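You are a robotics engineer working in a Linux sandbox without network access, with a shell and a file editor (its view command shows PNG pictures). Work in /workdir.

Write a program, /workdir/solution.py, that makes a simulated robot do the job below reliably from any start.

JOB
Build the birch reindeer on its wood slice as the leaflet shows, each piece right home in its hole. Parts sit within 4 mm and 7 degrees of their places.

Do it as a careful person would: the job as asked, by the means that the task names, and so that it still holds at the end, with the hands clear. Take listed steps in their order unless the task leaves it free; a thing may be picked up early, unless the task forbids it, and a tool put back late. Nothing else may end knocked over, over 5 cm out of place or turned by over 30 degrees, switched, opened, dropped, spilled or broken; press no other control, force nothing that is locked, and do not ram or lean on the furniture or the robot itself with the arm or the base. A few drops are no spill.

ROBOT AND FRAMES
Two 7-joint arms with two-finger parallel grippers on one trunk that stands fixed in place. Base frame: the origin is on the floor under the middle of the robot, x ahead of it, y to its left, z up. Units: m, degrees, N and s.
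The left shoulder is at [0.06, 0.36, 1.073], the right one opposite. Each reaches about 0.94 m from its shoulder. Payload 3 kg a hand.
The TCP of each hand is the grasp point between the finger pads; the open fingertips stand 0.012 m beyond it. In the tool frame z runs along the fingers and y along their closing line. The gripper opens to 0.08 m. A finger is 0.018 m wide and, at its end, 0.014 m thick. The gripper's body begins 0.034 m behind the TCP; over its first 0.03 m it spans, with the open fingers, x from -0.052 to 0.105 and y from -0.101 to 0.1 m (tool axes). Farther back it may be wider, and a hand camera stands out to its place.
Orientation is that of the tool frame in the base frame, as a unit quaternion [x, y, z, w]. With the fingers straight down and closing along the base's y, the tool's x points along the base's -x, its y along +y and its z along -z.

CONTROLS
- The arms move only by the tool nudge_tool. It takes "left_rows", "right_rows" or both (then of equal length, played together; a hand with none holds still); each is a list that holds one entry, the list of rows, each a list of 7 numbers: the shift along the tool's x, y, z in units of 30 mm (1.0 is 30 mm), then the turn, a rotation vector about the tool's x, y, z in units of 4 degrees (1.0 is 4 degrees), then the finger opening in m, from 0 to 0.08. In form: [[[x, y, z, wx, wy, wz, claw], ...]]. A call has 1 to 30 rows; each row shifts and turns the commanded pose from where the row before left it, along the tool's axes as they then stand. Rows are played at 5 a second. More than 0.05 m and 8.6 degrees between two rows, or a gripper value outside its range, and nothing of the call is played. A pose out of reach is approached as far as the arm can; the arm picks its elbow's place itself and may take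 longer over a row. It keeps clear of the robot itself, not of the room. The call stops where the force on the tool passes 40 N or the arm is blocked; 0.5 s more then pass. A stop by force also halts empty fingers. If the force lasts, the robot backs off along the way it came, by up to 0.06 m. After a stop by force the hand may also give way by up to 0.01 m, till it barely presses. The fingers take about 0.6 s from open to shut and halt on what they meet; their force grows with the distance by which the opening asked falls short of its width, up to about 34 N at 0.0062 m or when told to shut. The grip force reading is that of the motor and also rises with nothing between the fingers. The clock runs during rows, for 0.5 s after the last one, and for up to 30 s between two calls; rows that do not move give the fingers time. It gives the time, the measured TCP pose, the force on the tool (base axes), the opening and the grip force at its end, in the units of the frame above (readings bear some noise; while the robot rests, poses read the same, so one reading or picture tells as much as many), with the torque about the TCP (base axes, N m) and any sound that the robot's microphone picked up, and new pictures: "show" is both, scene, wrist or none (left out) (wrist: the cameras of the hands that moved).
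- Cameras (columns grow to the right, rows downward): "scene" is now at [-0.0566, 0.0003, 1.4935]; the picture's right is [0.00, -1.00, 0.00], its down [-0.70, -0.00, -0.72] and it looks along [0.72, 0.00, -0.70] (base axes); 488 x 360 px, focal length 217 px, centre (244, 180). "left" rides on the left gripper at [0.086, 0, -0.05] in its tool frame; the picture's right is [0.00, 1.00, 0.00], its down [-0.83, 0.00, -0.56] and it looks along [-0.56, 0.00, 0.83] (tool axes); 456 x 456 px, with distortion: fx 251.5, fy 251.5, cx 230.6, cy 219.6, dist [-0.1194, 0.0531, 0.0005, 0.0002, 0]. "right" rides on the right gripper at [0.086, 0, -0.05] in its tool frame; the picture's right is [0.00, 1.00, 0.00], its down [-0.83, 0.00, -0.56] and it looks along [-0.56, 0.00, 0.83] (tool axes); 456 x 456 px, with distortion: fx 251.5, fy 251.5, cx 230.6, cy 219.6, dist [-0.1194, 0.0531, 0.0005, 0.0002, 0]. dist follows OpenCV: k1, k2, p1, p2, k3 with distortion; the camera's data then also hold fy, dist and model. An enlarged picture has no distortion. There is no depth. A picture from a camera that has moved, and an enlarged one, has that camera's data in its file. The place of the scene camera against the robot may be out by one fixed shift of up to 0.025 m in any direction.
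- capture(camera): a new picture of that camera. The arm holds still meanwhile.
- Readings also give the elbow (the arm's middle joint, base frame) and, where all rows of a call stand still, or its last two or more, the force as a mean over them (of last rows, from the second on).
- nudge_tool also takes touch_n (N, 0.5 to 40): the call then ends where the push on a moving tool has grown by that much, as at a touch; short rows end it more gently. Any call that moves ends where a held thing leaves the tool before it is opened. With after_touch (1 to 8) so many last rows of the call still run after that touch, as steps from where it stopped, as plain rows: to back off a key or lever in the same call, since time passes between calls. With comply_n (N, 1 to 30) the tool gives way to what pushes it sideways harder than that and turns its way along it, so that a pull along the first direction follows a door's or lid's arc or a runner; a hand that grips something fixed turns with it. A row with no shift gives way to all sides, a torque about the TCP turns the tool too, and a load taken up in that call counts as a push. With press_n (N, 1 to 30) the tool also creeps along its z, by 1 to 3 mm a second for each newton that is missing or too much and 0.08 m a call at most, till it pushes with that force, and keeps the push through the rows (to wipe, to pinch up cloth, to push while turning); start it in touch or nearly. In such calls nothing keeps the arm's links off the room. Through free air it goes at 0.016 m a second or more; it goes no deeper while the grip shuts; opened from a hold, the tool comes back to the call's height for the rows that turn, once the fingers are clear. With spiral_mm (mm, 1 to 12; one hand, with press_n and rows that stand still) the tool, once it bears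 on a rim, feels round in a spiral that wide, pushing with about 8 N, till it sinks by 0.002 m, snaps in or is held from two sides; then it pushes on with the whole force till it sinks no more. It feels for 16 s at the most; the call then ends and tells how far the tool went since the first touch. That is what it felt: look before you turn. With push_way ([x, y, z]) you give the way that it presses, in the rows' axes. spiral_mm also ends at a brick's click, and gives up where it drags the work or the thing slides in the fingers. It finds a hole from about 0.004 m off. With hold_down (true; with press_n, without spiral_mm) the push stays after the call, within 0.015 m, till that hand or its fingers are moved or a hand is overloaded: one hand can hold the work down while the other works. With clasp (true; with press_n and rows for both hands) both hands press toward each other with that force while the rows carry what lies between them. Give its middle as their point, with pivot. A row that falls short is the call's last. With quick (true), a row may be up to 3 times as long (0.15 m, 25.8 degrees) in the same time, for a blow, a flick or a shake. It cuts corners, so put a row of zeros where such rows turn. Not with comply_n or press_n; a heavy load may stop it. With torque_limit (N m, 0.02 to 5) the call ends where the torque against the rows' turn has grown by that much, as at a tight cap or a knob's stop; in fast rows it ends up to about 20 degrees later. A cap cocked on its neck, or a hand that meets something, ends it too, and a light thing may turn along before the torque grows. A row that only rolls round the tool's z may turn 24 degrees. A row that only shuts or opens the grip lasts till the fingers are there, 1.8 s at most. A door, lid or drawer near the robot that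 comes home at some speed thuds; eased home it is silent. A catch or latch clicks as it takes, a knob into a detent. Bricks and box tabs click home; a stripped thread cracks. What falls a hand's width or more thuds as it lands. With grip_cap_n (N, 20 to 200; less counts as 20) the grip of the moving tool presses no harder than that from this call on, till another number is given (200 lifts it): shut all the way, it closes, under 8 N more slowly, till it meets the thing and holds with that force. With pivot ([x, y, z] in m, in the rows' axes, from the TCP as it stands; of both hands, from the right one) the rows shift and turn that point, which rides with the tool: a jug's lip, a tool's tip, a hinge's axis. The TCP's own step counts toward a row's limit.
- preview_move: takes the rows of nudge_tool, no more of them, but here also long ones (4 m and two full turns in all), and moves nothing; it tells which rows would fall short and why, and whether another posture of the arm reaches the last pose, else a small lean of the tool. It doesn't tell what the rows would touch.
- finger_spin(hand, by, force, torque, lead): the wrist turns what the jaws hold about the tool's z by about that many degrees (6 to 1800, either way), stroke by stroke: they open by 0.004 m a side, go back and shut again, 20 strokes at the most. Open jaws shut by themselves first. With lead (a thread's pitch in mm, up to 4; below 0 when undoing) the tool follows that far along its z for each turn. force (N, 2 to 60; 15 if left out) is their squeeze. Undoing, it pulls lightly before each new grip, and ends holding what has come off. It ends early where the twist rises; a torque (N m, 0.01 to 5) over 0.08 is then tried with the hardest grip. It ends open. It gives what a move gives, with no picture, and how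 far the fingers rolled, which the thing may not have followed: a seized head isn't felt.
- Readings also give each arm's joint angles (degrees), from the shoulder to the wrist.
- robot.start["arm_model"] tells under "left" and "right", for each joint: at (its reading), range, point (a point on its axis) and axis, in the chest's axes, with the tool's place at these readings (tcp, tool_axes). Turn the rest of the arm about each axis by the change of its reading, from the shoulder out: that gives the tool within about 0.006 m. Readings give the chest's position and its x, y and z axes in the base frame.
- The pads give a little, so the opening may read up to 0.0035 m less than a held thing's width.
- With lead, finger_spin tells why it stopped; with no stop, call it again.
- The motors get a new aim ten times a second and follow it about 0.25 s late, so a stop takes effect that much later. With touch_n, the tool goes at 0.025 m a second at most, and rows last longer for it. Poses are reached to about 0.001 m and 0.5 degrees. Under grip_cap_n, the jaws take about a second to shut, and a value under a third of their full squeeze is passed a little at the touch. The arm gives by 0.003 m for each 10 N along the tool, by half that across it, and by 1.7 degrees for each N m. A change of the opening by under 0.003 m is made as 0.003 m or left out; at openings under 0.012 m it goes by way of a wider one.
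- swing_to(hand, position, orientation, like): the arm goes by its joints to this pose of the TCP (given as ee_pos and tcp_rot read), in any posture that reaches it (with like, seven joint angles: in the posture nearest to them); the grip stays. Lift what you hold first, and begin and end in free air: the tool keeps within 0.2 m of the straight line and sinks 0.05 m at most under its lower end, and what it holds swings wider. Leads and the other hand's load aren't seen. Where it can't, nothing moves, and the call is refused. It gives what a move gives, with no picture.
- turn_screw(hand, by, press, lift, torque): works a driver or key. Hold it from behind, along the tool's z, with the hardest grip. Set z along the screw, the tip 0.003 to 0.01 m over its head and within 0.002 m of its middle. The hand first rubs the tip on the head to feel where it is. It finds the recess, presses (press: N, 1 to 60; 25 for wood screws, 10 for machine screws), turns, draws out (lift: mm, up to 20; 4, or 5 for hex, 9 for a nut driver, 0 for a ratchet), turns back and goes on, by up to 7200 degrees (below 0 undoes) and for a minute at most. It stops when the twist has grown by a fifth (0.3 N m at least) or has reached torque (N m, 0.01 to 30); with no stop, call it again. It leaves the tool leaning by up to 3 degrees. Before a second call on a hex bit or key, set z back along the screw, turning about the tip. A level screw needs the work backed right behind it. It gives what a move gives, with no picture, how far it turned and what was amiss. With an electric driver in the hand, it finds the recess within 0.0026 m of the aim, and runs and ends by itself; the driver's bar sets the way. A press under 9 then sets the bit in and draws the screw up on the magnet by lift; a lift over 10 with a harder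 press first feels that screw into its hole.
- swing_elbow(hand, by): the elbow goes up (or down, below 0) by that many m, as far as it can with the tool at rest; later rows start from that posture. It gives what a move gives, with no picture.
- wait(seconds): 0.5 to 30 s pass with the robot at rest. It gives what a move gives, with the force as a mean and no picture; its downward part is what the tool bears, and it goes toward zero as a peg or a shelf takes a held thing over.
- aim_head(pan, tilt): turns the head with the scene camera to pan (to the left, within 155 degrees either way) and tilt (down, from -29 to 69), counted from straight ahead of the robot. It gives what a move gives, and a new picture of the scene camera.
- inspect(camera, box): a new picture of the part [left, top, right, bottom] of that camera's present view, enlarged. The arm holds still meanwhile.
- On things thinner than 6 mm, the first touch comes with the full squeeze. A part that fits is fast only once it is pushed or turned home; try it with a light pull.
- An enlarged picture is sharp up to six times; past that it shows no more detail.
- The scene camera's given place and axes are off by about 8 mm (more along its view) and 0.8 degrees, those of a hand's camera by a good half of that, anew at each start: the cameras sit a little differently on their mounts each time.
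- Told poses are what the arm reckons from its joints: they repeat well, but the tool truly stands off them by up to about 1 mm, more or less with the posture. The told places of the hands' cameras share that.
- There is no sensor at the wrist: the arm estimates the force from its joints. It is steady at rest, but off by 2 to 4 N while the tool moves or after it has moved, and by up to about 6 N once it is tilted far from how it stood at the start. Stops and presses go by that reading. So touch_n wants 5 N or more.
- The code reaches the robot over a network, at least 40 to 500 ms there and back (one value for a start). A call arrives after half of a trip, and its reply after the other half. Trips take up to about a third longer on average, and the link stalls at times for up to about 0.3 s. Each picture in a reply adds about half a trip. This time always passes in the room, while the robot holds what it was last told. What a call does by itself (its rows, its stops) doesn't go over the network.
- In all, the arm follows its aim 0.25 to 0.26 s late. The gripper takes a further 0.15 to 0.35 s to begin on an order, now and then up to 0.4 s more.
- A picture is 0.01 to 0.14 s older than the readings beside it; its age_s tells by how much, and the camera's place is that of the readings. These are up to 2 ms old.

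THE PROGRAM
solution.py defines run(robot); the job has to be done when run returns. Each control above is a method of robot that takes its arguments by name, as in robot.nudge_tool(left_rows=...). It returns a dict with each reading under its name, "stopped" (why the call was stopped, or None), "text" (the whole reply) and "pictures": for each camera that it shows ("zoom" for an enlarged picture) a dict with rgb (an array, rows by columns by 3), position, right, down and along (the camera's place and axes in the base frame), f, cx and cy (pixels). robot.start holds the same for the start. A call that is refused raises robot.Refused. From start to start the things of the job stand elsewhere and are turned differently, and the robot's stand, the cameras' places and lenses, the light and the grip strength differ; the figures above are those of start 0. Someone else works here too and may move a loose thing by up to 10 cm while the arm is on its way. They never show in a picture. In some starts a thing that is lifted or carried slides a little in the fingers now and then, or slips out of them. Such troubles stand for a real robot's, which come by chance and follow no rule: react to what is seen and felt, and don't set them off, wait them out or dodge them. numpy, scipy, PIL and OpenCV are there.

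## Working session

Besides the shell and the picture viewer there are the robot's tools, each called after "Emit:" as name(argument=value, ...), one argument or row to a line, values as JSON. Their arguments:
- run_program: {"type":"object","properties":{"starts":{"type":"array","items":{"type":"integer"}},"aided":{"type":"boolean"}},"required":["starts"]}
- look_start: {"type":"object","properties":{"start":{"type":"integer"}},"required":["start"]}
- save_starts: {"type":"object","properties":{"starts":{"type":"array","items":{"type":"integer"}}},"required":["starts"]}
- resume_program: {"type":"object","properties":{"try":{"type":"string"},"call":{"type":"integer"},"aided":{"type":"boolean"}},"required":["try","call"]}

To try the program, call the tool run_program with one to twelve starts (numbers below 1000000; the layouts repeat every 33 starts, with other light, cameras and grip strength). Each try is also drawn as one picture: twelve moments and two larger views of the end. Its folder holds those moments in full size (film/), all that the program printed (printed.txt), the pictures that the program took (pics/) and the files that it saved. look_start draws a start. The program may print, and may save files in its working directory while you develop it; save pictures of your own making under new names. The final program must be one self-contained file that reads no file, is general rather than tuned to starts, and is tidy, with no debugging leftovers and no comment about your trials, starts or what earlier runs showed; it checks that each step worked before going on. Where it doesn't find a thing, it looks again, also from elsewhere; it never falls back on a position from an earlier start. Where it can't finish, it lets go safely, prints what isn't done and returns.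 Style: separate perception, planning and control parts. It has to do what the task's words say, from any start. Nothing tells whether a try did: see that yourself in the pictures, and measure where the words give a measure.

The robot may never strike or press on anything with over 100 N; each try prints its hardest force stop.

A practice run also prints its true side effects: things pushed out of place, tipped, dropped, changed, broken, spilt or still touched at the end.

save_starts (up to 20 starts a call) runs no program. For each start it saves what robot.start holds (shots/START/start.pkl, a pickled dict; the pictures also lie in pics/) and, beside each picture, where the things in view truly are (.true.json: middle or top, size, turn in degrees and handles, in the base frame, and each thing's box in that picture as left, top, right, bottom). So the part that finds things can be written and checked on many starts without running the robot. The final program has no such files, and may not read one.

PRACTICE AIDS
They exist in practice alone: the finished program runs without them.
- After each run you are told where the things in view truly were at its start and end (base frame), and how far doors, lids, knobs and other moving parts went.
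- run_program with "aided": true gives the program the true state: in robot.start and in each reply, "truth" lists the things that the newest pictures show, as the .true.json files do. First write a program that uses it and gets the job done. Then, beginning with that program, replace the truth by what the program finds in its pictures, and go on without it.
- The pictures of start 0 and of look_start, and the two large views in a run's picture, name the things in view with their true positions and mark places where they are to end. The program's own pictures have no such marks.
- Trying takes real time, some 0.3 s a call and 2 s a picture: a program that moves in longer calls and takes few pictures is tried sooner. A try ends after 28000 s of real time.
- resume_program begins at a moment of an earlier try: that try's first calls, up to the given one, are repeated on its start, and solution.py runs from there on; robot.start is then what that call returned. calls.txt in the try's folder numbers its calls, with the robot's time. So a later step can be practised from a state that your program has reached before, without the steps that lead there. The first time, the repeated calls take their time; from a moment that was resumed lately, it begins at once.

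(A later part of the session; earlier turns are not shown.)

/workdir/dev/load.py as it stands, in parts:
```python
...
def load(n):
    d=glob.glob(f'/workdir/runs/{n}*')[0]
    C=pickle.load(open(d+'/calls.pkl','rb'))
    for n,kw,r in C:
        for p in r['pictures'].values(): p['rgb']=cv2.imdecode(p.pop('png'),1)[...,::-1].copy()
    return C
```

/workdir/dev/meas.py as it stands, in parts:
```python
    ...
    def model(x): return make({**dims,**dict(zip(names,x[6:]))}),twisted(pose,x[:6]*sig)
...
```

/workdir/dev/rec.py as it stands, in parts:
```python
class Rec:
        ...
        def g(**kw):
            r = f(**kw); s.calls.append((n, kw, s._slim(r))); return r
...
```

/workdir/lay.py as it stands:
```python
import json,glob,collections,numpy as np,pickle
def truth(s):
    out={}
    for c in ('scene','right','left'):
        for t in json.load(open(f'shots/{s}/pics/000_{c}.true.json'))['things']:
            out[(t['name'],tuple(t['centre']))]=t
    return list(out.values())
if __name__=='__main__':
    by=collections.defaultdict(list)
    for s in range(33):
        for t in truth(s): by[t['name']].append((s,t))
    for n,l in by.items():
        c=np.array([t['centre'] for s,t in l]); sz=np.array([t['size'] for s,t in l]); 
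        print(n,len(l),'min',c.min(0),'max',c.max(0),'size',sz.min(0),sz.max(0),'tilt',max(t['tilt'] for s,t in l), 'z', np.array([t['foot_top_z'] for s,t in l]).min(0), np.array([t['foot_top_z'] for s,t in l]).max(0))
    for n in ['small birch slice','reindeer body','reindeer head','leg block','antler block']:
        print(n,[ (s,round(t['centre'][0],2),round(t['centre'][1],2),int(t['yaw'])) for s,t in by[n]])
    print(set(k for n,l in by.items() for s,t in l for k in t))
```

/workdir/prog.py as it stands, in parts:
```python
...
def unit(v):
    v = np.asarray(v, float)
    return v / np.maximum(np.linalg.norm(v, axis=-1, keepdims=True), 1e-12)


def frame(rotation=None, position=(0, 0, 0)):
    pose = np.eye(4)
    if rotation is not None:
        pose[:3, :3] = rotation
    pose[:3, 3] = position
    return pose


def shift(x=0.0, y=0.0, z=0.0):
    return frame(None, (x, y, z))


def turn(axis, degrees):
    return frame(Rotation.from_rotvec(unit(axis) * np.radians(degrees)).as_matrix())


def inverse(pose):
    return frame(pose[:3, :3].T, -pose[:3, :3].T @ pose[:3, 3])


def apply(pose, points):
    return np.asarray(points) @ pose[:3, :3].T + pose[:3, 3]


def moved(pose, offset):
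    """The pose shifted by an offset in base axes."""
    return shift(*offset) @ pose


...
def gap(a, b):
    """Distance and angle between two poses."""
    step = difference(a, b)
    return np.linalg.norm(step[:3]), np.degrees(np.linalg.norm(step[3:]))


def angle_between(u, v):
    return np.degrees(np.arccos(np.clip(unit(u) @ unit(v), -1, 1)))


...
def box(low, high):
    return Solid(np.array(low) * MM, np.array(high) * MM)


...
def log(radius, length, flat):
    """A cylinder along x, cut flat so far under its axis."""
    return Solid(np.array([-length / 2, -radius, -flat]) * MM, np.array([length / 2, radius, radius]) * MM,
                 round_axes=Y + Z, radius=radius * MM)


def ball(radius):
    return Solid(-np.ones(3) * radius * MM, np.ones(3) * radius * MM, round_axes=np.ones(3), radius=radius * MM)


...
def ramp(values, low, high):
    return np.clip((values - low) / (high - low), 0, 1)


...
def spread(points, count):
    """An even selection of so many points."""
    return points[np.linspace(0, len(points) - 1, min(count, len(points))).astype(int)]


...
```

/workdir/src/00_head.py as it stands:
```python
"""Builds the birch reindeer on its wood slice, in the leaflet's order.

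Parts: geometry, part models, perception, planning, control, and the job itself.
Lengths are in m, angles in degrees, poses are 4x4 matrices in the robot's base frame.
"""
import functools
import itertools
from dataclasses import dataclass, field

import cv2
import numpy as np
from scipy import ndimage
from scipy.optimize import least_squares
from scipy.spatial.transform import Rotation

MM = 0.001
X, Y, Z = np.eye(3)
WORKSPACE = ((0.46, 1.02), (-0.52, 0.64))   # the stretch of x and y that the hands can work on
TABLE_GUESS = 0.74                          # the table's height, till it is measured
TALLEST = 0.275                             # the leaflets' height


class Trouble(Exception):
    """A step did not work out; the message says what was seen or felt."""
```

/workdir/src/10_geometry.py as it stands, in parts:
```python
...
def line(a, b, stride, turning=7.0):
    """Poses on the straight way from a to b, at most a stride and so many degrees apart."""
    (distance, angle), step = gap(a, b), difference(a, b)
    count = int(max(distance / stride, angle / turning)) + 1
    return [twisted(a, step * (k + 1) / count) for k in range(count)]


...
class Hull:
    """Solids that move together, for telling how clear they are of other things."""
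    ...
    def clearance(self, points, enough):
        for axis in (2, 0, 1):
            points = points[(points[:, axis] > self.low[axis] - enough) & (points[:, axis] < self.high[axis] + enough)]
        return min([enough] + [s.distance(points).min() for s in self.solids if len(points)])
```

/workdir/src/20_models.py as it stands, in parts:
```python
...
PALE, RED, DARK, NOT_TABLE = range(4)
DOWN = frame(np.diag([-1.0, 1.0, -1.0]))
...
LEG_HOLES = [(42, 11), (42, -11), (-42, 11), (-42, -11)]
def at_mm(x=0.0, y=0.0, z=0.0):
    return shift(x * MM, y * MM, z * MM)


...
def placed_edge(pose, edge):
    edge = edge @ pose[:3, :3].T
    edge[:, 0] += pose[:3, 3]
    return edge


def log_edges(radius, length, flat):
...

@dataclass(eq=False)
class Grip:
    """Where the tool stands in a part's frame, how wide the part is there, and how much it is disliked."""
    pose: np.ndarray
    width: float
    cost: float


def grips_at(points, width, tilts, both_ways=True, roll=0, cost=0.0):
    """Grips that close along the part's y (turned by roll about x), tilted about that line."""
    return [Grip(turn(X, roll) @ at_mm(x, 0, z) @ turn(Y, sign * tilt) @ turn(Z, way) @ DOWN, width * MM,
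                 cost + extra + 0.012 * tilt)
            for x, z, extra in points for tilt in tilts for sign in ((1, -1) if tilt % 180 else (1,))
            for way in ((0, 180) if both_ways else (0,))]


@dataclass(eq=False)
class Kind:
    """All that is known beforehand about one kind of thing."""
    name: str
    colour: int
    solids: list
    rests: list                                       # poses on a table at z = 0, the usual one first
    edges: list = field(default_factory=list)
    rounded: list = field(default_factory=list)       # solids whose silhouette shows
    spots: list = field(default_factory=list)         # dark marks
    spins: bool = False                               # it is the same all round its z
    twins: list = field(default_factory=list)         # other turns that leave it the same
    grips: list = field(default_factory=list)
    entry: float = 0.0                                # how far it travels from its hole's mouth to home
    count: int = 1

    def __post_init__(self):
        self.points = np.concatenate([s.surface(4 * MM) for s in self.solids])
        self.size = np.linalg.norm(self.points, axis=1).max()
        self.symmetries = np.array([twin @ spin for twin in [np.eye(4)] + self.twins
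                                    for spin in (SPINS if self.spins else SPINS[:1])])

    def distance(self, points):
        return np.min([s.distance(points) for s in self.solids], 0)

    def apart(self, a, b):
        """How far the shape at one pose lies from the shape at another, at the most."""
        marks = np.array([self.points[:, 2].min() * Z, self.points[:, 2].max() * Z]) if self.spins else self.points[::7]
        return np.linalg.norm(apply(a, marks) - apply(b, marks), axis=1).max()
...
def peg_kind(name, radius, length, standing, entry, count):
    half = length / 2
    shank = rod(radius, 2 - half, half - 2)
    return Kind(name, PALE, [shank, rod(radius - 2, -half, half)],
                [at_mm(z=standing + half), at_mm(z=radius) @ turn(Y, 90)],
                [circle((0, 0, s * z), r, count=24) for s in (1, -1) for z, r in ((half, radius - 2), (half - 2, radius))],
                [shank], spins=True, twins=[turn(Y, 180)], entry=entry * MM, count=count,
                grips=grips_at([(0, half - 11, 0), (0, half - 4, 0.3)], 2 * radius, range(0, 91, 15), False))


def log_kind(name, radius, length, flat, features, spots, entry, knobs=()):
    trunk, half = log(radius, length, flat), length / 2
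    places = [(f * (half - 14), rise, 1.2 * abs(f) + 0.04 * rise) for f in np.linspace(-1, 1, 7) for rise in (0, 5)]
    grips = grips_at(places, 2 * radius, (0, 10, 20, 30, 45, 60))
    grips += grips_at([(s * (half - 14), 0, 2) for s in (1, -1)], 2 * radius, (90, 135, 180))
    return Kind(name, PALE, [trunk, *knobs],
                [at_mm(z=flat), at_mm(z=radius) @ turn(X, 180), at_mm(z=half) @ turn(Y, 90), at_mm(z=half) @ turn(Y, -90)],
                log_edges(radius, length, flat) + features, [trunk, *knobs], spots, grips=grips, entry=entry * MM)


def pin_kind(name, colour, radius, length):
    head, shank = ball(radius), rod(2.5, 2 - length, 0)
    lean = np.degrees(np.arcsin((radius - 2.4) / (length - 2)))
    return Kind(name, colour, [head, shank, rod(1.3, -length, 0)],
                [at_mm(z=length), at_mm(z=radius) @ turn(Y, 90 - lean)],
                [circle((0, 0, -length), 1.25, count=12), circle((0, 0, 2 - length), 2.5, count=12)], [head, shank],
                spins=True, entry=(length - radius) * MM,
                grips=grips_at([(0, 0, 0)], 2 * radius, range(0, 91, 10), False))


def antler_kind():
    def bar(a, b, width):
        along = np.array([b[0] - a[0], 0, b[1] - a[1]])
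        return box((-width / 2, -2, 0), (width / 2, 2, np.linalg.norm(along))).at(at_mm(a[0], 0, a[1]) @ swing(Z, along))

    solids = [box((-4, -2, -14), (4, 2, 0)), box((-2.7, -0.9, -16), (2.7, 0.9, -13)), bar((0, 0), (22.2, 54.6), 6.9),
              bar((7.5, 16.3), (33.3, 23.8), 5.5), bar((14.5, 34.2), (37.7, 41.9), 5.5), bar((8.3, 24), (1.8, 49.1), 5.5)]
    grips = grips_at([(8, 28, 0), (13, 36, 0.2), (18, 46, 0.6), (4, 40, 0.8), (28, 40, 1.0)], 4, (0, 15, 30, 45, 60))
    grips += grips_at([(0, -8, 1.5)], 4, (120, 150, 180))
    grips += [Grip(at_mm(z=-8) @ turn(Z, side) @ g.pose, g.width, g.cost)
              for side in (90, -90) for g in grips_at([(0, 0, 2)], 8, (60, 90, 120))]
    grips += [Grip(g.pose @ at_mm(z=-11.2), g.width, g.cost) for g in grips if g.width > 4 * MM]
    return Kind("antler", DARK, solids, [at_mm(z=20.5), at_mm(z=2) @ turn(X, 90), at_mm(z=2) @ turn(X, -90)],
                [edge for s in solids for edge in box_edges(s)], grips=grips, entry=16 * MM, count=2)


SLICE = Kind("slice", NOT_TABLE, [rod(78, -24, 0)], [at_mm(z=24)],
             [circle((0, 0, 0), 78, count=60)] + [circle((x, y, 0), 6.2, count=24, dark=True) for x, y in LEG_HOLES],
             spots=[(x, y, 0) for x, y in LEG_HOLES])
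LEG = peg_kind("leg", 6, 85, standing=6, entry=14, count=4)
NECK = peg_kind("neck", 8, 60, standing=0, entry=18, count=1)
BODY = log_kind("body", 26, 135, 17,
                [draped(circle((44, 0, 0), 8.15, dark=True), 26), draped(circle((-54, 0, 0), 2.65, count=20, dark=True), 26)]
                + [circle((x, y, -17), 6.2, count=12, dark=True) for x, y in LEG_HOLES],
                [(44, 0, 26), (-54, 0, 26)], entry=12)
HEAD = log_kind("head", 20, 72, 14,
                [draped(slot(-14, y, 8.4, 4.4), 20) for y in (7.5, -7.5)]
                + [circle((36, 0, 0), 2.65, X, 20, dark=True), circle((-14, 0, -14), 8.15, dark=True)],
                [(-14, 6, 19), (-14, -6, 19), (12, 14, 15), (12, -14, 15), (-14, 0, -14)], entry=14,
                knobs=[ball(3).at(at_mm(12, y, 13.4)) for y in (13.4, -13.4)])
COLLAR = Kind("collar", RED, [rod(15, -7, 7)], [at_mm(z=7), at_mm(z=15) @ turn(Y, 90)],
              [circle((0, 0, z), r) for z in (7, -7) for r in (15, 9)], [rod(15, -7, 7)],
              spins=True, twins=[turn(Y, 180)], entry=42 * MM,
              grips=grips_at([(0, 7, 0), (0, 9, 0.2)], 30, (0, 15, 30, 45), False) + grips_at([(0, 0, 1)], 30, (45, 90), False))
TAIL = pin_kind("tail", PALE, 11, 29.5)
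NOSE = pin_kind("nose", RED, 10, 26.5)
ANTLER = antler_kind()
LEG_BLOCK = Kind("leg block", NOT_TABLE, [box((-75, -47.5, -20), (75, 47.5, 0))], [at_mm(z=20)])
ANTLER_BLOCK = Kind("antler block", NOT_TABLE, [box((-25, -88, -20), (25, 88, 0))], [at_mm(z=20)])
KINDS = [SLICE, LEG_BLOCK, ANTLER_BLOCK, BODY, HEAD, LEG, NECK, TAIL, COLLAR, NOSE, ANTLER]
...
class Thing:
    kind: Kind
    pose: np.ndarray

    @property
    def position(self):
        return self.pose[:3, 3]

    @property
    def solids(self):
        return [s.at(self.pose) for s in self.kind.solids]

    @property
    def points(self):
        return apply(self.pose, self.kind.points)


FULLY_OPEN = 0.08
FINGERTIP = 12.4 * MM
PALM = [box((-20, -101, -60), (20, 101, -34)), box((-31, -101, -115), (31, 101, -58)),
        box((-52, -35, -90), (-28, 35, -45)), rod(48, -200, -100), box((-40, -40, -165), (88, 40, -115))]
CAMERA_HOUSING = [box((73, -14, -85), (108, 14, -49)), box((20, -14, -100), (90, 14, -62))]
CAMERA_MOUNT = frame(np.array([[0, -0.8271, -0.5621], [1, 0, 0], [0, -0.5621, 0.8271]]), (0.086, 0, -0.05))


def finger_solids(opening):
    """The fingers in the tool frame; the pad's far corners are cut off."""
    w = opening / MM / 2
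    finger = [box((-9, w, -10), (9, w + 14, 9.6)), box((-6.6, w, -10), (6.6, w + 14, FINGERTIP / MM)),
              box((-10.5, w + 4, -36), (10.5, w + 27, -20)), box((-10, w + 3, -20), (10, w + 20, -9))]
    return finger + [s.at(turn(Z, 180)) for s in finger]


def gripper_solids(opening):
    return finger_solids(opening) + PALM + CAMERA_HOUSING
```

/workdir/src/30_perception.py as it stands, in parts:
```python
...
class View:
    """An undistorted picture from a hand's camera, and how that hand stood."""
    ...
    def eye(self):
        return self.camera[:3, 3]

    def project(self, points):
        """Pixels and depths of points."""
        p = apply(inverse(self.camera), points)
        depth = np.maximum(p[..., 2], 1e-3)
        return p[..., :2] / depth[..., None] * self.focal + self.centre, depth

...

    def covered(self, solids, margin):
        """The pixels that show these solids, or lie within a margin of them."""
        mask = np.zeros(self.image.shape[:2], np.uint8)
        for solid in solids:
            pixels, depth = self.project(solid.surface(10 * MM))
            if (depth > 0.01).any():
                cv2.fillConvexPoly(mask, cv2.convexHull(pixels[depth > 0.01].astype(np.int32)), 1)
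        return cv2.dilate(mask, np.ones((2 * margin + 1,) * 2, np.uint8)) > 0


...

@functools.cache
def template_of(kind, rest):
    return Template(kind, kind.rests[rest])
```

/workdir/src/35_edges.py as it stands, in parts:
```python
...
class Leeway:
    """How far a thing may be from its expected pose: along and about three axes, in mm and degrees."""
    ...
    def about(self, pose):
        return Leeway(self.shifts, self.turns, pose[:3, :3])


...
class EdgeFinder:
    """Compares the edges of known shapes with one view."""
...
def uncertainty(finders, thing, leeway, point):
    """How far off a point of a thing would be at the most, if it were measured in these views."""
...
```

```bash
cd /workdir && python - <<'E'
p='src/20_models.py'; s=open(p).read()
s=s.replace('''@dataclass(eq=False)
class Grip:
    """Where the tool stands in a part's frame, how wide the part is there, and how much it is disliked."""
    pose: np.ndarray
    width: float
    cost: float


def grips_at(points, width, tilts, both_ways=True, roll=0, cost=0.0):
    """Grips that close along the part's y (turned by roll about x), tilted about that line."""
    return [Grip(turn(X, roll) @ at_mm(x, 0, z) @ turn(Y, sign * tilt) @ turn(Z, way) @ DOWN, width * MM,
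                 cost + extra + 0.012 * tilt)
            for x, z, extra in points for tilt in tilts for sign in ((1, -1) if tilt % 180 else (1,))
            for way in ((0, 180) if both_ways else (0,))]
''','''@dataclass(eq=False)
class Grip:
    """Where the tool stands in a part's frame, how wide the part is there, and how much it is disliked."""
    pose: np.ndarray
    width: float
    cost: float = 0.0

    @property
    def opening(self):
        """How far the fingers open to come and to go."""
        return self.width + 12 * MM


def grips_at(points, width, tilts, ways=(0,), shallow=0, heading=0):
    """Grips at points (x, z, cost) that close along y and are tilted about that line.
    A shallow one takes the part with the very fingertips, as is needed for what lies flat on the table."""
    return [Grip(turn(Z, heading) @ at_mm(x, 0, z) @ turn(Y, sign * tilt) @ turn(Z, way) @ at_mm(z=shallow) @ DOWN,
                 width * MM, cost + 0.012 * tilt + 0.3 * shallow)
            for x, z, cost in points for tilt in tilts for sign in ((1, -1) if tilt % 180 else (1,)) for way in ways]
''')
s=s.replace('''    entry: float = 0.0                                # how far it travels from its hole's mouth to home
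    count: int = 1

    def __post_init__(self):
        self.points = np.concatenate([s.surface(4 * MM) for s in self.solids])
''','''    entry: float = 0.0                                # how far it travels from its hole's mouth to home
    hole_x: float = 0.0                               # where along x it is plugged together
    count: int = 1

    def __post_init__(self):
        self.points = np.concatenate([s.surface(4 * MM) for s in self.solids])
        self.tip = np.array([self.hole_x, 0, self.points[:, 2].min()])
''')
s=s.replace('''                grips=grips_at([(0, half - 11, 0), (0, half - 4, 0.3)], 2 * radius, range(0, 91, 15), False))
''','''                grips=grips_at([(0, half - 11, 0), (0, half - 5, 0.3)], 2 * radius, range(0, 91, 15))
                + grips_at([(0, half - 14, 0)], 2 * radius, (75, 90), shallow=15 - radius))
''')
s=s.replace('''def log_kind(name, radius, length, flat, features, spots, entry, knobs=()):
    trunk, half = log(radius, length, flat), length / 2
    places = [(f * (half - 14), rise, 1.2 * abs(f) + 0.04 * rise) for f in np.linspace(-1, 1, 7) for rise in (0, 5)]
    grips = grips_at(places, 2 * radius, (0, 10, 20, 30, 45, 60))
    grips += grips_at([(s * (half - 14), 0, 2) for s in (1, -1)], 2 * radius, (90, 135, 180))
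''','''def log_kind(name, radius, length, flat, features, spots, entry, hole_x=0, knobs=()):
    trunk, half = log(radius, length, flat), length / 2
    places = [(f * (half - 12), 5, 1.5 * f * f) for f in np.linspace(-1, 1, 7)]
    grips = grips_at(places, 2 * radius, (0, 10, 20, 30, 45, 60), (0, 180))
    grips += grips_at([(s * (half - 12), 0, 2) for s in (1, -1)], 2 * radius, (90, 120, 150, 180), (0, 180))
''')
s=s.replace('''                log_edges(radius, length, flat) + features, [trunk, *knobs], spots, grips=grips, entry=entry * MM)
''','''                log_edges(radius, length, flat) + features, [trunk, *knobs], spots,
                grips=grips, entry=entry * MM, hole_x=hole_x * MM)
''')
s=s.replace('''                grips=grips_at([(0, 0, 0)], 2 * radius, range(0, 91, 10), False))''','''                grips=grips_at([(0, 6, 0)], 2 * radius, range(0, 91, 10))
                + grips_at([(0, 4, 0)], 2 * radius, (45, 60, 75), shallow=5))''')
s=s.replace('''    grips = grips_at([(8, 28, 0), (13, 36, 0.2), (18, 46, 0.6), (4, 40, 0.8), (28, 40, 1.0)], 4, (0, 15, 30, 45, 60))
    grips += grips_at([(0, -8, 1.5)], 4, (120, 150, 180))
    grips += [Grip(at_mm(z=-8) @ turn(Z, side) @ g.pose, g.width, g.cost)
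              for side in (90, -90) for g in grips_at([(0, 0, 2)], 8, (60, 90, 120))]
    grips += [Grip(g.pose @ at_mm(z=-11.2), g.width, g.cost) for g in grips if g.width > 4 * MM]
''','''    grips = grips_at([(10, 28, 0), (13, 37, 0.3), (19, 47, 0.8), (3, 42, 1.0), (29, 39, 1.2), (25, 21, 1.2)],
                     4, (0, 15, 30, 45, 60, 90), (0, 180))
    grips += grips_at([(0, -7, 0.5)], 4, (90, 120, 150, 180), (0, 180))
    grips += grips_at([(0, -9, 0)], 8, (90,), (0, 180), shallow=11.4, heading=90)
''')
s=s.replace("entry=14,\n                knobs","entry=14, hole_x=-14,\n                knobs")
s=s.replace("grips=grips_at([(0, 7, 0), (0, 9, 0.2)], 30, (0, 15, 30, 45), False) + grips_at([(0, 0, 1)], 30, (45, 90), False))",
            "grips=grips_at([(0, 10.5, 0)], 30, (0, 15, 30, 45)) + grips_at([(0, 0, 1)], 30, (45, 90)))")
s=s.replace('''    @property
    def points(self):
        return apply(self.pose, self.kind.points)

''','''    @property
    def points(self):
        return apply(self.pose, self.kind.points)

    @property
    def tip(self):
        return apply(self.pose, self.kind.tip)

    def at(self, pose):
        return Thing(self.kind, pose @ self.pose)


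def joined(things):
    """Things that are plugged together as one thing, in the first one's frame."""
    parts = [t.at(inverse(things[0].pose)) for t in things]
    edges = []
    for part in parts:
        edge = placed_edge(part.pose, np.concatenate(part.kind.edges))
        room = np.min([s.distance(edge[:, 0]) for p in parts if p is not part for s in p.solids] + [np.ones(len(edge))], 0)
        edges.append(edge[room > 0.6 * MM])
    return Thing(Kind(things[0].kind.name, PALE, [s for p in parts for s in p.solids], [], edges,
                      [s.at(p.pose) for p in parts for s in p.kind.rounded]), things[0].pose)


@dataclass(eq=False)
class Seat:
    """Where a part belongs in its parent's frame, and which of the built parts show where that is."""
    kind: Kind
    parent: Kind
    pose: np.ndarray
    guides: tuple
    snug: bool = False      # a small plug, with little more than a millimetre of lead-in


SEATS = [*[Seat(LEG, SLICE, at_mm(x, y, 28.5), (SLICE, LEG)) for x, y in LEG_HOLES],
         Seat(BODY, SLICE, at_mm(z=76), (SLICE, LEG)),
         Seat(NECK, BODY, at_mm(44, 0, 38), (BODY,)),
         Seat(TAIL, BODY, at_mm(-54, 0, 37.5), (BODY, NECK), True),
         Seat(COLLAR, BODY, at_mm(44, 0, 33), (BODY, NECK)),
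         Seat(HEAD, BODY, at_mm(58, 0, 68), (BODY, NECK)),
         *[Seat(ANTLER, HEAD, at_mm(-14, 7.5 * side, 18.5) @ turn(Z, 90 * side), (HEAD,), True) for side in (1, -1)],
         Seat(NOSE, HEAD, at_mm(46) @ turn(Y, 90), (HEAD,), True)]

''')
s=s.replace('''def gripper_solids(opening):
    return finger_solids(opening) + PALM + CAMERA_HOUSING
''','''@functools.cache
def gripper_hulls(opening):
    return [Hull(finger_solids(opening), 5 * MM), Hull(PALM, 12 * MM), Hull(CAMERA_HOUSING, 12 * MM)]


def room_around(hulls, points, enough):
    return min(hull.clearance(points, enough) for hull in hulls)


@functools.cache
def usable_grips(kind):
    """The grips that the gripper can come to and shut on without touching the part elsewhere."""
    def fits(grip):
        points = apply(inverse(grip.pose), kind.points)
        coming = np.concatenate([points + back * MM * Z for back in (0, 15, 30, 45)])
        return (room_around(gripper_hulls(grip.width + 4 * MM), points, 5 * MM) > 1.5 * MM
                and room_around(gripper_hulls(grip.opening), coming, 5 * MM) > 3 * MM)

    return [grip for grip in kind.grips if fits(grip)]


@functools.cache
def passing_costs(kind):
    """For each two grips on a part: how tight it is for one hand to give by one and the other to take by the other."""
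    grips = usable_grips(kind)
    shapes = [apply(g.pose, np.concatenate([hull.points for hull in gripper_hulls(g.opening)])) for g in grips]
    room = np.zeros((len(grips), len(grips)))
    for (i, a), (j, b) in itertools.combinations(enumerate(grips), 2):
        if angle_between(a.pose[:3, 2], b.pose[:3, 2]) > 85 and gap(a.pose, b.pose)[0] > 22 * MM:
            room[i, j] = room[j, i] = room_around(gripper_hulls(a.opening), apply(inverse(a.pose), shapes[j]), 20 * MM)
    return np.where(room > 5 * MM, 2 * (1 - room / (20 * MM)) ** 2, np.inf)
''')
open(p,'w').write(s)
E
cat > src/40_planning.py <<'E'


# ======================================================================================
# Planning
# ======================================================================================

APPROACH = 60 * MM          # a hand comes to a part, and leaves it, straight along its fingers from this far
SHORT_OF_HOME = 1.0 * MM    # where a part is let go
ARM_RADIUS = 0.068
ATTITUDES = np.array([turn(apply(turn(Z, towards), X), lean) @ turn(Z, spin) @ DOWN
                      for lean in range(0, 81, 20) for towards in range(0, 360 if lean else 1, 30)
                      for spin in range(0, 360, 30)])


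class Arm:
    """Kinematics of one arm, from the robot's own description of it. Joint angles are in radians here."""

    def __init__(self, model, chest):
        self.zero = np.radians(model["at"])
        self.limits = np.radians(model["range"]).T
        self.points = apply(chest, model["point"])
        self.axes = unit(np.array(model["axis"]) @ chest[:3, :3].T)
        self.tool = chest @ frame(Rotation.from_matrix(np.array(model["tool_axes"]).T).as_matrix(), model["tcp"])
        self.shoulder = self.points[0]

    def forward(self, q):
        """Tool poses, joint points and joint axes for rows of joint angles."""
        poses = np.tile(np.eye(4), (len(q), 1, 1))
        rotation, position = poses[:, :3, :3].copy(), np.zeros((len(q), 3))
        points, axes = np.zeros((2, len(q), 7, 3))
        for j, (point, axis) in enumerate(zip(self.points, self.axes)):
            points[:, j], axes[:, j] = rotation @ point + position, rotation @ axis
            angle, k = (q[:, j] - self.zero[j])[:, None, None], np.cross(np.eye(3), axis)
            rotation = rotation @ (np.eye(3) + np.sin(angle) * k + (1 - np.cos(angle)) * (k @ k))
            position = points[:, j] - rotation @ point
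        poses[:, :3, :3], poses[:, :3, 3] = rotation, position
        return poses @ self.tool, points, axes

    def solve(self, goals, seed=None):
        """Elbow-up joint angles for tool poses, and how strained each posture is: inf where there is none."""
        goals = np.asarray(goals)
        reach = goals[:, :3, 3] - 0.207 * goals[:, :3, 2] - self.shoulder
        q = np.tile(np.radians([0, 30, 0, 95, 0, 55, -45]), (len(goals), 1))
        q[:, 0] = np.arctan2(reach[:, 1], reach[:, 0]) * np.sign(self.axes[0, 2])
        q = q if seed is None else np.broadcast_to(seed, q.shape).copy()
        low, high = self.limits.copy()
        low[[3, 5, 6]], high[6] = (np.radians(42), np.radians(-20), -np.inf), np.inf
        miss, busy = np.ones(len(goals)), np.flatnonzero(np.linalg.norm(reach, axis=1) < 0.81)
        for k in range(30):
            if len(busy):
                step, miss[busy] = self.improve(goals[busy], q[busy], 0.5 if k < 8 else 0.0)
                q[busy] = np.clip(q[busy] + step, low, high)
                busy = busy[(miss[busy] > 0.2 * MM) | (k < 8)]
        middle = self.limits[:, 6].mean()
        q[:, 6] = (q[:, 6] - middle + np.pi) % (2 * np.pi) - np.pi + middle
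        _, _, _, elbow, roll, bend, spin = np.degrees(q).T
        spare = np.degrees(self.limits[1, 6] - middle) - np.abs(spin - np.degrees(middle))
        strain = (2 * ramp(elbow, 70, 42) ** 2 + 2 * ramp(elbow, 140, 170) + 0.5 * (roll / 90) ** 2
                  + ramp(bend, 20, -20) ** 2 * 1.5 + 2 * ramp(spare, 45, 12) ** 2)
        return q, np.where((miss < 1 * MM) & (spare > 12) & (np.abs(roll) < 150), strain, np.inf)

    def improve(self, goals, q, ease):
        """A step towards the goals that also eases the rolls of upper arm and forearm, and the miss before it."""
        poses, points, axes = self.forward(q)
        turning = Rotation.from_matrix(goals[:, :3, :3] @ poses[:, :3, :3].transpose(0, 2, 1)).as_rotvec()
        error = np.concatenate([goals[:, :3, 3] - poses[:, :3, 3], 0.2 * turning], 1)
        slopes = np.concatenate([np.cross(axes, poses[:, None, :3, 3] - points), 0.2 * axes], 2)
        drift = -ease * q * [0, 0, 1, 0, 0.15, 0, 0]
        wanted = error[..., None] - slopes.transpose(0, 2, 1) @ drift[..., None]
        step = drift + (slopes @ np.linalg.solve(slopes.transpose(0, 2, 1) @ slopes + 1e-4 * np.eye(6), wanted))[..., 0]
        return step / np.maximum(1, np.abs(step).max(1, keepdims=True) / 0.5), np.linalg.norm(error, axis=1)

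    def spines(self, q):
        """For rows of joint angles, points along the middle of forearm and wrist."""
        _, points, _ = self.forward(q)
        elbow, wrist, hand = points[:, 3], points[:, 4], points[:, 6]
        return np.stack([wrist + f * (elbow - wrist) for f in (0, 0.2, 0.4, 0.6, 0.8, 1)] + [(wrist + hand) / 2], 1)


@dataclass(eq=False)
class Hand:
    """What is known of one hand at present."""
    name: str
    arm: Arm
    lens: tuple                     # its camera's focal length, centre and picture width
    mount: np.ndarray
    tool: np.ndarray = None
    joints: np.ndarray = None
    opening: float = FULLY_OPEN
    load: Thing = None              # what it holds, in the tool frame

    @property
    def held(self):
        return self.load.at(self.tool)

    @property
    def hulls(self):
        return gripper_hulls(round(self.opening, 3)) + ([Hull(self.load.solids, 8 * MM)] if self.load else [])

    def solids(self, tool):
        return [s.at(tool) for s in finger_solids(self.opening) + PALM + CAMERA_HOUSING[:1]]

    def surface(self, tool, joints):
        """Points all over the hand, its load and the forearm."""
        shell = ball(ARM_RADIUS / MM).surface(35 * MM)
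        return np.concatenate([apply(tool, hull.points) for hull in self.hulls]
                              + [shell + point for point in self.arm.spines(joints[None])[0]])

    def outlook(self, tool):
        """The view that its camera would have, without a picture."""
        focal, centre, width = self.lens
        return View(np.empty((width, width, 0)), focal, centre, tool, self.mount, self.solids(tool)[:-1])


@dataclass
class World:
    """What is known of the table at present."""
    left: Hand
    right: Hand
    table: float = TABLE_GUESS
    slice: Thing = None
    built: dict = field(default_factory=dict)       # the things in their seats
    loose: list = field(default_factory=list)
    clutter: np.ndarray = field(default_factory=lambda: np.zeros((0, 3)))

    @property
    def hands(self):
        return self.left, self.right

    def other(self, hand):
        return self.right if hand is self.left else self.left

    @property
    def reindeer(self):
        return ([self.slice] if self.slice else []) + list(self.built.values())

    def things(self, without=()):
        return [t for t in self.reindeer + self.loose if t not in without]

    def blockers(self, without=()):
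        """All that may stand in a camera's way, but for the hands."""
        top = box((0, -2000, -50), (2000, 2000, 0)).at(shift(z=self.table))
        return [top] + [s for t in self.things(without) for s in t.solids]

    def place_of(self, seat):
        parent = next(t for t in self.reindeer if t.kind is seat.parent)
        return Thing(seat.kind, parent.pose @ seat.pose)

    def guides(self, seat):
        return [t for t in self.reindeer if t.kind in seat.guides]


class Space:
    """The room that the hands have to move in."""

    def __init__(self, world, without=(), extra=()):
        self.table = world.table
        self.points = np.concatenate([world.clutter, *[t.points for t in world.things(without)], *extra])
        self.tree = cKDTree(self.points)

    def room(self, hulls, tool, spine, enough):
        """How clear a hand and its forearm are of the table, and of all else."""
        lowest = min((hull.points @ tool[2, :3]).min() for hull in hulls) + tool[2, 3]
        arm = self.tree.query(spine, distance_upper_bound=ARM_RADIUS + enough)[0].min() - ARM_RADIUS
        return (min(lowest, spine[:, 2].min() - ARM_RADIUS) - self.table,
                min(arm, room_around(hulls, (self.points - tool[:3, 3]) @ tool[:3, :3], enough)))

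    def around(self, point):
        """The same, for hands that stay close to a point; quicker to ask."""
        part = copy.copy(self)
        part.points = self.points[np.linalg.norm(self.points - point, axis=1) < 0.3]
        return part


def space_of(world, hand, without=()):
    """The room that one hand has while the other stays where it is."""
    other = world.other(hand)
    return Space(world, without, [other.surface(other.tool, other.joints)])


def tightness(room, ample):
    return 4 * max(0.0, 1 - room / ample) ** 3 if room > 0.7 * MM else np.inf


# ---------- routes ----------

def raised(hand, tool, joints, level):
    """The tool lifted till all that it carries is above a level, and drawn in if the arm needs that."""
    lowest = min(apply(tool, hull.points)[:, 2].min() for hull in hand.hulls)
    inward = unit((hand.arm.shoulder - tool[:3, 3]) * (1, 1, 0))
    poses = [moved(tool, max(0.0, level - lowest) * Z + pull * inward) for pull in (0, 0.02, 0.05, 0.09)]
    q, strain = hand.arm.solve(poses, joints)
    first = np.argmax(np.isfinite(strain))
    return poses[first], q[first]


def plan_route(world, hand, goal, stride):
    """Poses that lead a hand to a goal: up, across by its joints, and down, as low as there is room."""
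    arm, hulls, space = hand.arm, hand.hulls, space_of(world, hand)
    (goal_joints,), (strain,) = arm.solve([goal])
    if not np.isfinite(strain):
        raise Trouble(f"the {hand.name} hand cannot reach where it has to go")

    def least_room(poses, q):
        return min(min(space.room(hulls, pose, spine, 30 * MM)) for pose, spine in zip(poses, arm.spines(q)))

    def upright_room(end, top, joints):
        """The room on the straight way between an end of the route and the way across, and at that end."""
        poses = [end] + line(end, top, 15 * MM)
        q, _ = arm.solve(poses, joints)
        return least_room(poses, q), least_room(poses[:1], q[:1])

    @functools.cache
    def route(level):
        (a, qa), (b, qb) = raised(hand, hand.tool, hand.joints, level), raised(hand, goal, goal_joints, level)
        q = np.linspace(qa, qb, 200)
        poses, across, last = arm.forward(q)[0], [], a
        for k in range(len(q) - 1):
            distance, angle = gap(last, poses[k + 1])
            if distance > stride or angle > 7.5:
                across.append(k)
                last = poses[k]
        return (line(hand.tool, a, stride) + list(poses[across]) + line(last, b, stride) + line(b, goal, stride),
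                least_room(poses[across + [0, -1]], q[across + [0, -1]]),
                [upright_room(hand.tool, a, hand.joints), upright_room(goal, b, goal_joints)])

    levels = [0.0] * (gap(hand.tool, goal)[0] < 0.1) + list(world.table + np.arange(0.11, 0.4, 0.04))
    for wide, narrow in ((25 * MM, 8 * MM), (10 * MM, 2 * MM)):
        for level in levels:
            poses, room, ends = route(level)
            if room >= wide and all(least >= min(narrow, at_end - 1 * MM) for least, at_end in ends):
                return poses
    raise Trouble(f"there is no free way for the {hand.name} hand")


# ---------- where to take and to put a part ----------

@dataclass
class Stand:
    """A tool pose for one grip on a part at a given place."""
    cost: float
    tool: np.ndarray = None


def plan_stands(space, hand, part, grips, seated=False):
    """For each grip, the best tool pose to take a loose part, or to let a part go in its seat."""
    kind, arm, space = part.kind, hand.arm, space.around(part.position)
    way = part.pose[:3, 2] if seated else Z
    pose, ample = (moved(part.pose, SHORT_OF_HOME * way), 5 * MM) if seated else (part.pose, 14 * MM)
    tools = np.array([pose @ kind.symmetries @ grip.pose for grip in grips]).reshape(-1, 4, 4)
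    q, strain = np.zeros((len(tools), 7)), np.where(tools[:, 2, 2] < 0.2, 0.0, np.inf)
    lift = shift(*way * (kind.entry + 20 * MM))
    for step, poses in enumerate((tools, tools @ shift(z=-APPROACH), lift @ tools)):
        open_ = np.isfinite(strain)
        q[open_], more = arm.solve(poses[open_], q[open_] if step else None)
        strain[open_] = np.maximum(strain[open_], more + 0.4 * (1 + poses[open_, 2, 2]))
        spines = spines if step else arm.spines(q)
    stands = []
    for grip, members in zip(grips, np.arange(len(tools)).reshape(len(grips), -1)):
        best = Stand(np.inf)
        for k in members[np.argsort(strain[members])]:
            if strain[k] >= best.cost - 0.05:
                break
            cost, worst = strain[k], np.array([ample, ample])
            for offset in (0 * Z, -0.015 * tools[k, :3, 2], -0.04 * tools[k, :3, 2], 0.015 * way, lift[:3, 3]):
                if cost < best.cost:
                    room = space.room(gripper_hulls(grip.opening), moved(tools[k], offset), spines[k] + offset, ample)
                    worst = np.minimum(worst, room)
                    cost = strain[k] + tightness(worst[0], 6 * MM) + tightness(worst[1], ample)
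            if cost < best.cost:
                best = Stand(cost, tools[k])
        stands.append(best)
    return stands


def costs(stands):
    return np.array([stand.cost for stand in stands])


@dataclass
class Transfer:
    """How a part gets into the hand that will put it in: by passing it on, or by way of a stop on the table."""
    cost: float
    hand: Hand = None
    grip: Grip = None
    tool: np.ndarray = None
    passes: list = field(default_factory=list)      # the grips of the hands that take it over, in turn
    stopover: np.ndarray = None


def plan_transfer(world, part, place):
    """The cheapest way to bring a loose part to its place."""
    kind, space = part.kind, Space(world, [part])
    grips = usable_grips(kind)
    dislike = np.array([grip.cost for grip in grips])
    picks = {hand: plan_stands(space, hand, part, grips) for hand in world.hands}
    puts = {hand: costs(plan_stands(space, hand, place, grips, True)) for hand in world.hands}

    def cheapest(onward):
        """The best transfer, given for each hand what it costs to go on from each grip."""
        totals = {hand: costs(picks[hand]) + dislike + onward[hand] for hand in world.hands}
        hand = min(totals, key=lambda h: totals[h].min())
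        k = totals[hand].argmin()
        return k, Transfer(totals[hand][k], hand, grips[k], picks[hand][k].tool)

    _, best = cheapest(puts)
    if best.cost > 6 and not kind.spins:
        onward, choices = puts, []
        for _ in range(2):
            options = {hand: 5 + passing_costs(kind) + dislike + onward[world.other(hand)] for hand in world.hands}
            onward = {hand: options[hand].min(1) for hand in world.hands}
            choices.insert(0, {hand: options[hand].argmin(1) for hand in world.hands})
            k, transfer = cheapest(onward)
            giver = transfer.hand
            for choice in choices:
                k, giver = choice[giver][k], world.other(giver)
                transfer.passes.append(grips[k])
            best = min(best, transfer, key=lambda t: t.cost)
    if best.cost > 7 and kind is not ANTLER:
        for spot in free_spots(world, space, kind)[:6]:
            there = {hand: costs(plan_stands(space, hand, spot, grips)) for hand in world.hands}
            rest = min((there[hand] + dislike + puts[hand]).min() for hand in world.hands)
            _, transfer = cheapest({hand: 4 + there[hand] + rest for hand in world.hands})
            transfer.stopover = spot.pose
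            best = min(best, transfer, key=lambda t: t.cost)
    return best


def free_spots(world, space, kind):
    """Places on the table where a part can be put down, roomy ones within easy reach of both arms first."""
    rest = kind.rests[kind in (LEG, TAIL, NOSE, ANTLER)]
    middle = np.mean([t.position for t in world.things()], 0)
    marks, spots = spread(kind.points, 60), []
    for x, y in itertools.product(np.arange(0.6, 0.8, 0.025), middle[1] + np.arange(-0.25, 0.25, 0.025)):
        for yaw in range(0, 360 if abs(rest[2, 2]) < 0.99 or not kind.spins else 1, 45):
            pose = shift(x, y, world.table) @ turn(Z, yaw) @ rest
            room = space.tree.query(apply(pose, marks), distance_upper_bound=45 * MM)[0].min()
            if room > 15 * MM:
                spots.append((np.hypot(x - 0.55, y) - 6 * min(room, 45 * MM), pose))
    chosen = []
    for _, pose in sorted(spots, key=lambda s: s[0]):
        if len(chosen) < 24 and all(gap(pose, c.pose)[0] > 0.05 or gap(pose, c.pose)[1] > 60 for c in chosen):
            chosen.append(Thing(kind, pose))
    return chosen


def plan_meeting(world, giver, grip):
    """A pose for the giving hand in free air, at which the other can take its load by a grip."""
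    taker, space = world.other(giver), Space(world)
    relative = giver.load.pose @ grip.pose
    places = [shift(x, y, world.table + z) for x in (0.5, 0.6) for y in (-0.08, 0.08) for z in (0.22, 0.32)]
    tools = np.concatenate([place @ ATTITUDES for place in places])
    tools = tools[(tools @ relative)[:, 2, 2] < 0.2]
    (q, strain), (their_q, their_strain) = giver.arm.solve(tools), taker.arm.solve(tools @ relative)
    strain = strain + their_strain + 3 * (tools[:, 2, 3] - world.table)
    for k in np.argsort(strain)[:np.isfinite(strain).sum()]:
        own, theirs = giver.arm.spines(q[[k]])[0], taker.arm.spines(their_q[[k]])[0]
        apart = np.linalg.norm(own[:, None] - theirs, axis=-1).min()
        if (apart > 3 * ARM_RADIUS and min(space.room(giver.hulls, tools[k], own, 0.05)) > 0.04
                and min(space.room(taker.hulls, tools[k] @ relative, theirs, 0.05)) > 0.04):
            return tools[k]
    raise Trouble(f"the hands cannot meet to pass the {giver.load.kind.name}")


# ---------- where to look from ----------

def plan_outlooks(world, hand, target, distances, room, spins=1):
    """Free tool poses from which a hand's camera looks at a point, with their costs: the easiest for each
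    direction of view and each of so many ranges of the camera's roll."""
    sights = [CAMERA_MOUNT[:3, 3] + d * apply(turn(Y, -angle), Z) for d in distances for angle in (12, 30, 48)]
    tools = np.concatenate([shift(*target) @ ATTITUDES @ shift(*-sight) for sight in sights])
    tools = tools[tools[:, 2, 3] > world.table + 0.11]
    q, cost = hand.arm.solve(tools)
    outward = (tools @ CAMERA_MOUNT)[:, :3, 3] - target
    distance = np.linalg.norm(outward, axis=1)
    cost += 5 * distance + 0.7 * (1 + tools[:, 2, 2])
    slope, bearing = np.arcsin(outward[:, 2] / distance), np.arctan2(outward[:, 1], outward[:, 0])
    roll = np.arctan2(tools[:, 1, 0], tools[:, 0, 0]) % (2 * np.pi)
    bins = np.c_[slope // 0.35, bearing * np.cos(slope // 0.35 * 0.35) // 0.45, roll * spins // (2 * np.pi)]
    space, hulls, found, tries = space_of(world, hand), hand.hulls, {}, collections.Counter()
    for k in np.argsort(cost)[:np.isfinite(cost).sum()]:
        key = tuple(bins[k])
        if key not in found and tries[key] < 5 and slope[k] > 0.15:
            tries[key] += 1
            if min(space.room(hulls, tools[k], hand.arm.spines(q[[k]])[0], room)) >= room:
                found[key] = Stand(cost[k], tools[k])
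    return list(found.values())


def varied(stands, count):
    """So many tool poses, easy ones, that are turned as differently as can be."""
    chosen = [min(stands, key=lambda s: s.cost).tool] if stands else []
    while len(chosen) < min(count, len(stands)):
        chosen.append(max(stands, key=lambda s: min(gap(s.tool, c)[1] for c in chosen) - 12 * s.cost).tool)
    return chosen


def plan_peek(world, hand, seat, gate):
    """A tool pose a little before the gate of a seat, from which its own camera sees best where the seat is."""
    place, guides = world.place_of(seat), world.guides(seat)
    way, guide, blockers = place.pose[:3, 2], joined(guides), world.blockers(guides)
    sideways = gate[:3, 1]
    offsets = [back * MM * way + side * MM * sideways + ahead * MM * np.cross(way, sideways) for back in (8, 25)
               for side, ahead in ((0, 0), (25, 0), (-25, 0), (55, 0), (-55, 0), (0, 25), (0, -25))]
    space, hulls, best = space_of(world, hand), hand.hulls, Stand(np.inf, moved(gate, offsets[0]))
    q, strain = hand.arm.solve([moved(gate, offset) for offset in offsets])
    for offset, spine, cost in zip(offsets, hand.arm.spines(q), strain):
        tool, over = moved(gate, offset), moved(gate, (offset @ way) * way)
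        room = min(min(space.room(hulls, pose, spine, 12 * MM)) for pose in line(over, tool, 10 * MM))
        finder = EdgeFinder(hand.outlook(tool), blockers + hand.load.at(tool).solids)
        doubt = uncertainty([finder], guide, GUIDE_LEEWAY, place.tip + seat.kind.entry * way)
        cost = 0.3 * cost + tightness(room - 2 * MM, 10 * MM) + doubt / (0.2 * MM) + np.linalg.norm(offset) / (40 * MM)
        if cost < best.cost:
            best = Stand(cost, tool)
    return best.tool


def plan_witness(world, holder, guides):
    """A pose from which the other hand's camera adds most to what the holder sees of its load; None if there is none."""
    witness, held, guide = world.other(holder), holder.held, joined(guides)
    own = EdgeFinder(holder.outlook(holder.tool), world.blockers())
    in_the_way, best = holder.solids(holder.tool), Stand(np.inf)
    for stand in plan_outlooks(world, witness, held.tip, (0.2, 0.27, 0.36), 60 * MM):
        view = witness.outlook(stand.tool)
        view.focal, view.centre = view.framing(held.tip, 60 * MM)
        doubt = uncertainty([own, EdgeFinder(view, world.blockers() + in_the_way)], held,
                            LOAD_LEEWAY.about(holder.tool), held.tip)
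        finder = EdgeFinder(view, world.blockers(guides) + in_the_way + held.solids)
        cost = 0.4 * stand.cost + (doubt + 0.25 * uncertainty([finder], guide, ARMS_LEEWAY, held.tip)) / (0.15 * MM)
        if cost < best.cost:
            best = Stand(cost, stand.tool)
    return best.tool
E
python - <<'E'
p='/workdir/src/00_head.py'; s=open(p).read()
s=s.replace('import functools\n','import collections\nimport copy\nimport functools\n').replace('from scipy.spatial.transform','from scipy.spatial import cKDTree\nfrom scipy.spatial.transform')
open(p,'w').write(s)
p='/workdir/src/35_edges.py'; s=open(p).read()
s=s.replace('''@dataclass
class Sighting:''','''STANDING_LEEWAY = Leeway((5, 5, 0.7), (0.8, 0.8, 6))
FALLEN_LEEWAY = Leeway((5, 5, 2.5), (7, 7, 8))
GUIDE_LEEWAY = Leeway((3, 3, 0.4), (0.25, 0.25, 3))
LOAD_LEEWAY = Leeway((3, 0.4, 3), (0.8, 5, 1.2))                # in the tool's axes
SEATED_LEEWAY = Leeway((1.5, 1.5, 4), (1.2, 1.2, 4))            # in the seat's axes
ARMS_LEEWAY = Leeway((1.5, 1.5, 1.5), (0.25, 0.25, 0.25))       # between what the two arms reckon


@dataclass
class Sighting:''')
open(p,'w').write(s)
p='/workdir/src/30_perception.py'; s=open(p).read()
s=s.replace('''    def covered(self''','''    def framing(self, point, radius):
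        """The focal length and centre of an enlargement that shows so much around a point."""
        pixel, depth = self.project(point)
        zoom = np.clip(len(self.image) * depth / (2 * radius * self.focal), 1, 6)
        return self.focal * zoom, (self.centre - pixel) * zoom + len(self.image) / 2

    def covered(self''')
open(p,'w').write(s)
E
cat > dev/tplan.py <<'E'
import sys,time,pickle; sys.path.insert(0,'.'); sys.path.insert(0,'dev')
from prog import *
import prog
from lay import truth
np.set_printoptions(precision=3,suppress=True,linewidth=200)
NAMES={'small birch slice':SLICE,'thin birch leg':LEG,'reindeer body':BODY,'thick birch neck':NECK,'red collar ring':COLLAR,'reindeer head':HEAD,'brown antler':ANTLER,'red nose':NOSE,'white pompom tail':TAIL,'antler block':ANTLER_BLOCK,'leg block':LEG_BLOCK}
def true_things(tr):
    out=[]
    for t in tr:
        k=NAMES.get(t['name'])
        if k is None: continue
        P=shift(*t['centre'][:2],0.74)@turn(Z,t['yaw']+(0 if k is ANTLER else 180))@k.rests[0]
        if k is ANTLER: P=P@at_mm(-16.8)
        if not any(o.kind is k and np.linalg.norm(o.position-P[:3,3])<0.01 for o in out): out.append(Thing(k,P))
    return out
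def mkworld(s):
    st=pickle.load(open(f'shots/{s}/start.pkl','rb')); chest=frame(np.array(st['chest axes']).T,st['chest position'])
    hs=[]
    for n,sg in (('left',1),('right',-1)):
        h=Hand(n,Arm(st['arm_model'][n],chest),(251.5,np.array([230.,220.]),456),CAMERA_MOUNT); hs.append(h)
        h.tool=shift(0.40,0.48*sg,1.05)@DOWN; h.joints=h.arm.solve([h.tool])[0][0]
    w=World(*hs); T=true_things(truth(s)); w.slice=[t for t in T if t.kind is SLICE][0]; w.loose=[t for t in T if t is not w.slice]
    far=max(t.points[:,0].max() for t in T); x=max(0.865,far+0.015)
    w.clutter=np.array([(x+0.33*z,y,0.74+z) for y in np.arange(-0.25,0.3,0.006) for z in np.arange(0.01,0.27,0.01)])
    return w
def desc(t):
    if not np.isfinite(t.cost): return 'NONE'
    return f"{t.hand.name[0]}{t.cost:.1f}/{angle_between(t.tool[:3,2],-Z):.0f}"+'P'*len(t.passes)+('S' if t.stopover is not None else '')
if __name__=='__main__':
    for k in KINDS[3:]:
        t0=time.time(); n=len(usable_grips(k)); c=np.isfinite(passing_costs(k)).sum() if not k.spins else 0; print(k.name,len(k.grips),n,c,round(time.time()-t0,1))
    for s in map(int,sys.argv[1:]):
        for face in (0,180):
            w=mkworld(s); w.slice.pose=w.slice.pose@turn(Z,face); o=[]; t0=time.time(); tot=0
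            for seat in SEATS:
                place=w.place_of(seat); c=[t for t in w.loose if t.kind is seat.kind]
                if c and not (face and seat.kind is LEG):
                    tr=plan_transfer(w,c[0],place); o.append(seat.kind.name[:2]+':'+desc(tr)); tot+=tr.cost*(seat.kind is not LEG)
                if c: w.loose.remove(c[0])
                w.built[seat]=place
            print(s,f'{time.time()-t0:.0f}s {tot:.0f}',' '.join(o),flush=True)
E
cat src/*.py > prog.py; export OMP_NUM_THREADS=1; python dev/tplan.py 0 20 28
```

```text
body 182 92 1616 0.4
head 182 134 1780 0.7
leg 30 30 0 0.0
neck 30 30 0 0.0
tail 25 25 0 0.0
collar 11 11 0 0.0
nose 25 25 0 0.0
antler 150 134 2736 0.9
0 6s 5 le:l0.3/15 le:l0.1/0 le:l0.0/0 le:l0.0/0 bo:l0.2/0 ne:r0.2/15 ta:r1.0/20 co:r0.4/15 he:r1.3/20 an:r0.9/15 an:r0.2/15 no:r1.1/20
0 6s 10 bo:r2.1/20 ne:l0.0/0 ta:r0.2/10 co:l0.0/0 he:r4.3/0S an:r1.0/15 an:r1.5/30 no:l1.0/0
20 12s inf le:l0.0/0 le:l0.0/0 le:l0.0/0 le:l0.0/0 bo:r0.0/0 ne:l0.0/0 ta:NONE co:l0.0/0 he:l0.8/30 an:r0.7/0 an:r0.2/15 no:r11.3/45S
20 4s 3 bo:r0.2/10 ne:l0.0/0 ta:l1.4/10 co:l0.0/0 he:l0.0/0 an:r0.7/15 an:r0.0/0 no:r1.1/10
28 3s 19 le:l0.2/15 bo:r4.1/20 ne:l0.2/15 ta:r0.9/30 co:l0.4/15 he:r1.4/45 an:r0.9/30 an:r10.4/30P no:r0.9/0
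28 2s 17 bo:r1.8/20 ne:l0.1/0 ta:r0.3/20 co:l0.1/0 he:l0.1/0 an:r10.7/30P an:r3.2/45 no:l0.9/10
```

```bash
cd /workdir && export OMP_NUM_THREADS=1 && cat > dev/t3.py <<'E'
from tplan import *
w=mkworld(20)
for seat in SEATS[:6]:
    place=w.place_of(seat); c=[t for t in w.loose if t.kind is seat.kind]; w.loose.remove(c[0]); w.built[seat]=place
seat=SEATS[6]; part=[t for t in w.loose if t.kind is TAIL][0]; place=w.place_of(seat); sp=Space(w,[part])
print(part.position,place.position)
for h in w.hands:
    print(h.name,costs(plan_stands(sp,h,part,usable_grips(TAIL))).round(1)); print(costs(plan_stands(sp,h,place,usable_grips(TAIL),True)).round(1))
for t in w.things(): print(t.kind.name,t.position)
E
python dev/t3.py
```

```text
[0.807 0.073 0.769] [ 0.678 -0.031  0.877]
left [inf inf inf inf inf inf inf inf inf inf inf inf inf inf inf inf inf inf inf inf inf inf inf inf inf]
[0.  0.  0.  0.1 0.  0.1 0.1 0.2 0.2 0.3 0.7 0.5 0.5 0.6 0.6 0.7 inf 0.9 inf 0.3 0.3 0.5 0.5 0.7 inf]
right [inf inf inf inf inf inf inf inf inf inf inf inf inf inf inf inf inf inf inf inf inf inf inf inf inf]
[0.  0.  0.  0.1 0.  0.1 0.1 0.2 0.2 0.3 0.3 0.4 0.4 0.5 0.5 0.6 0.6 0.9 1.  0.2 0.3 0.4 0.4 0.6 0.6]
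slice [0.682 0.023 0.764]
leg [0.674 0.066 0.792]
leg [0.696 0.064 0.792]
leg [ 0.668 -0.018  0.792]
leg [ 0.69  -0.02   0.792]
body [0.682 0.023 0.84 ]
neck [0.685 0.067 0.878]
collar [0.738 0.154 0.747]
head [0.655 0.171 0.754]
antler [ 0.719 -0.237  0.76 ]
antler [ 0.725 -0.193  0.76 ]
nose [ 0.823 -0.155  0.766]
tail [0.807 0.073 0.769]
antler block [ 0.729 -0.165  0.76 ]
```

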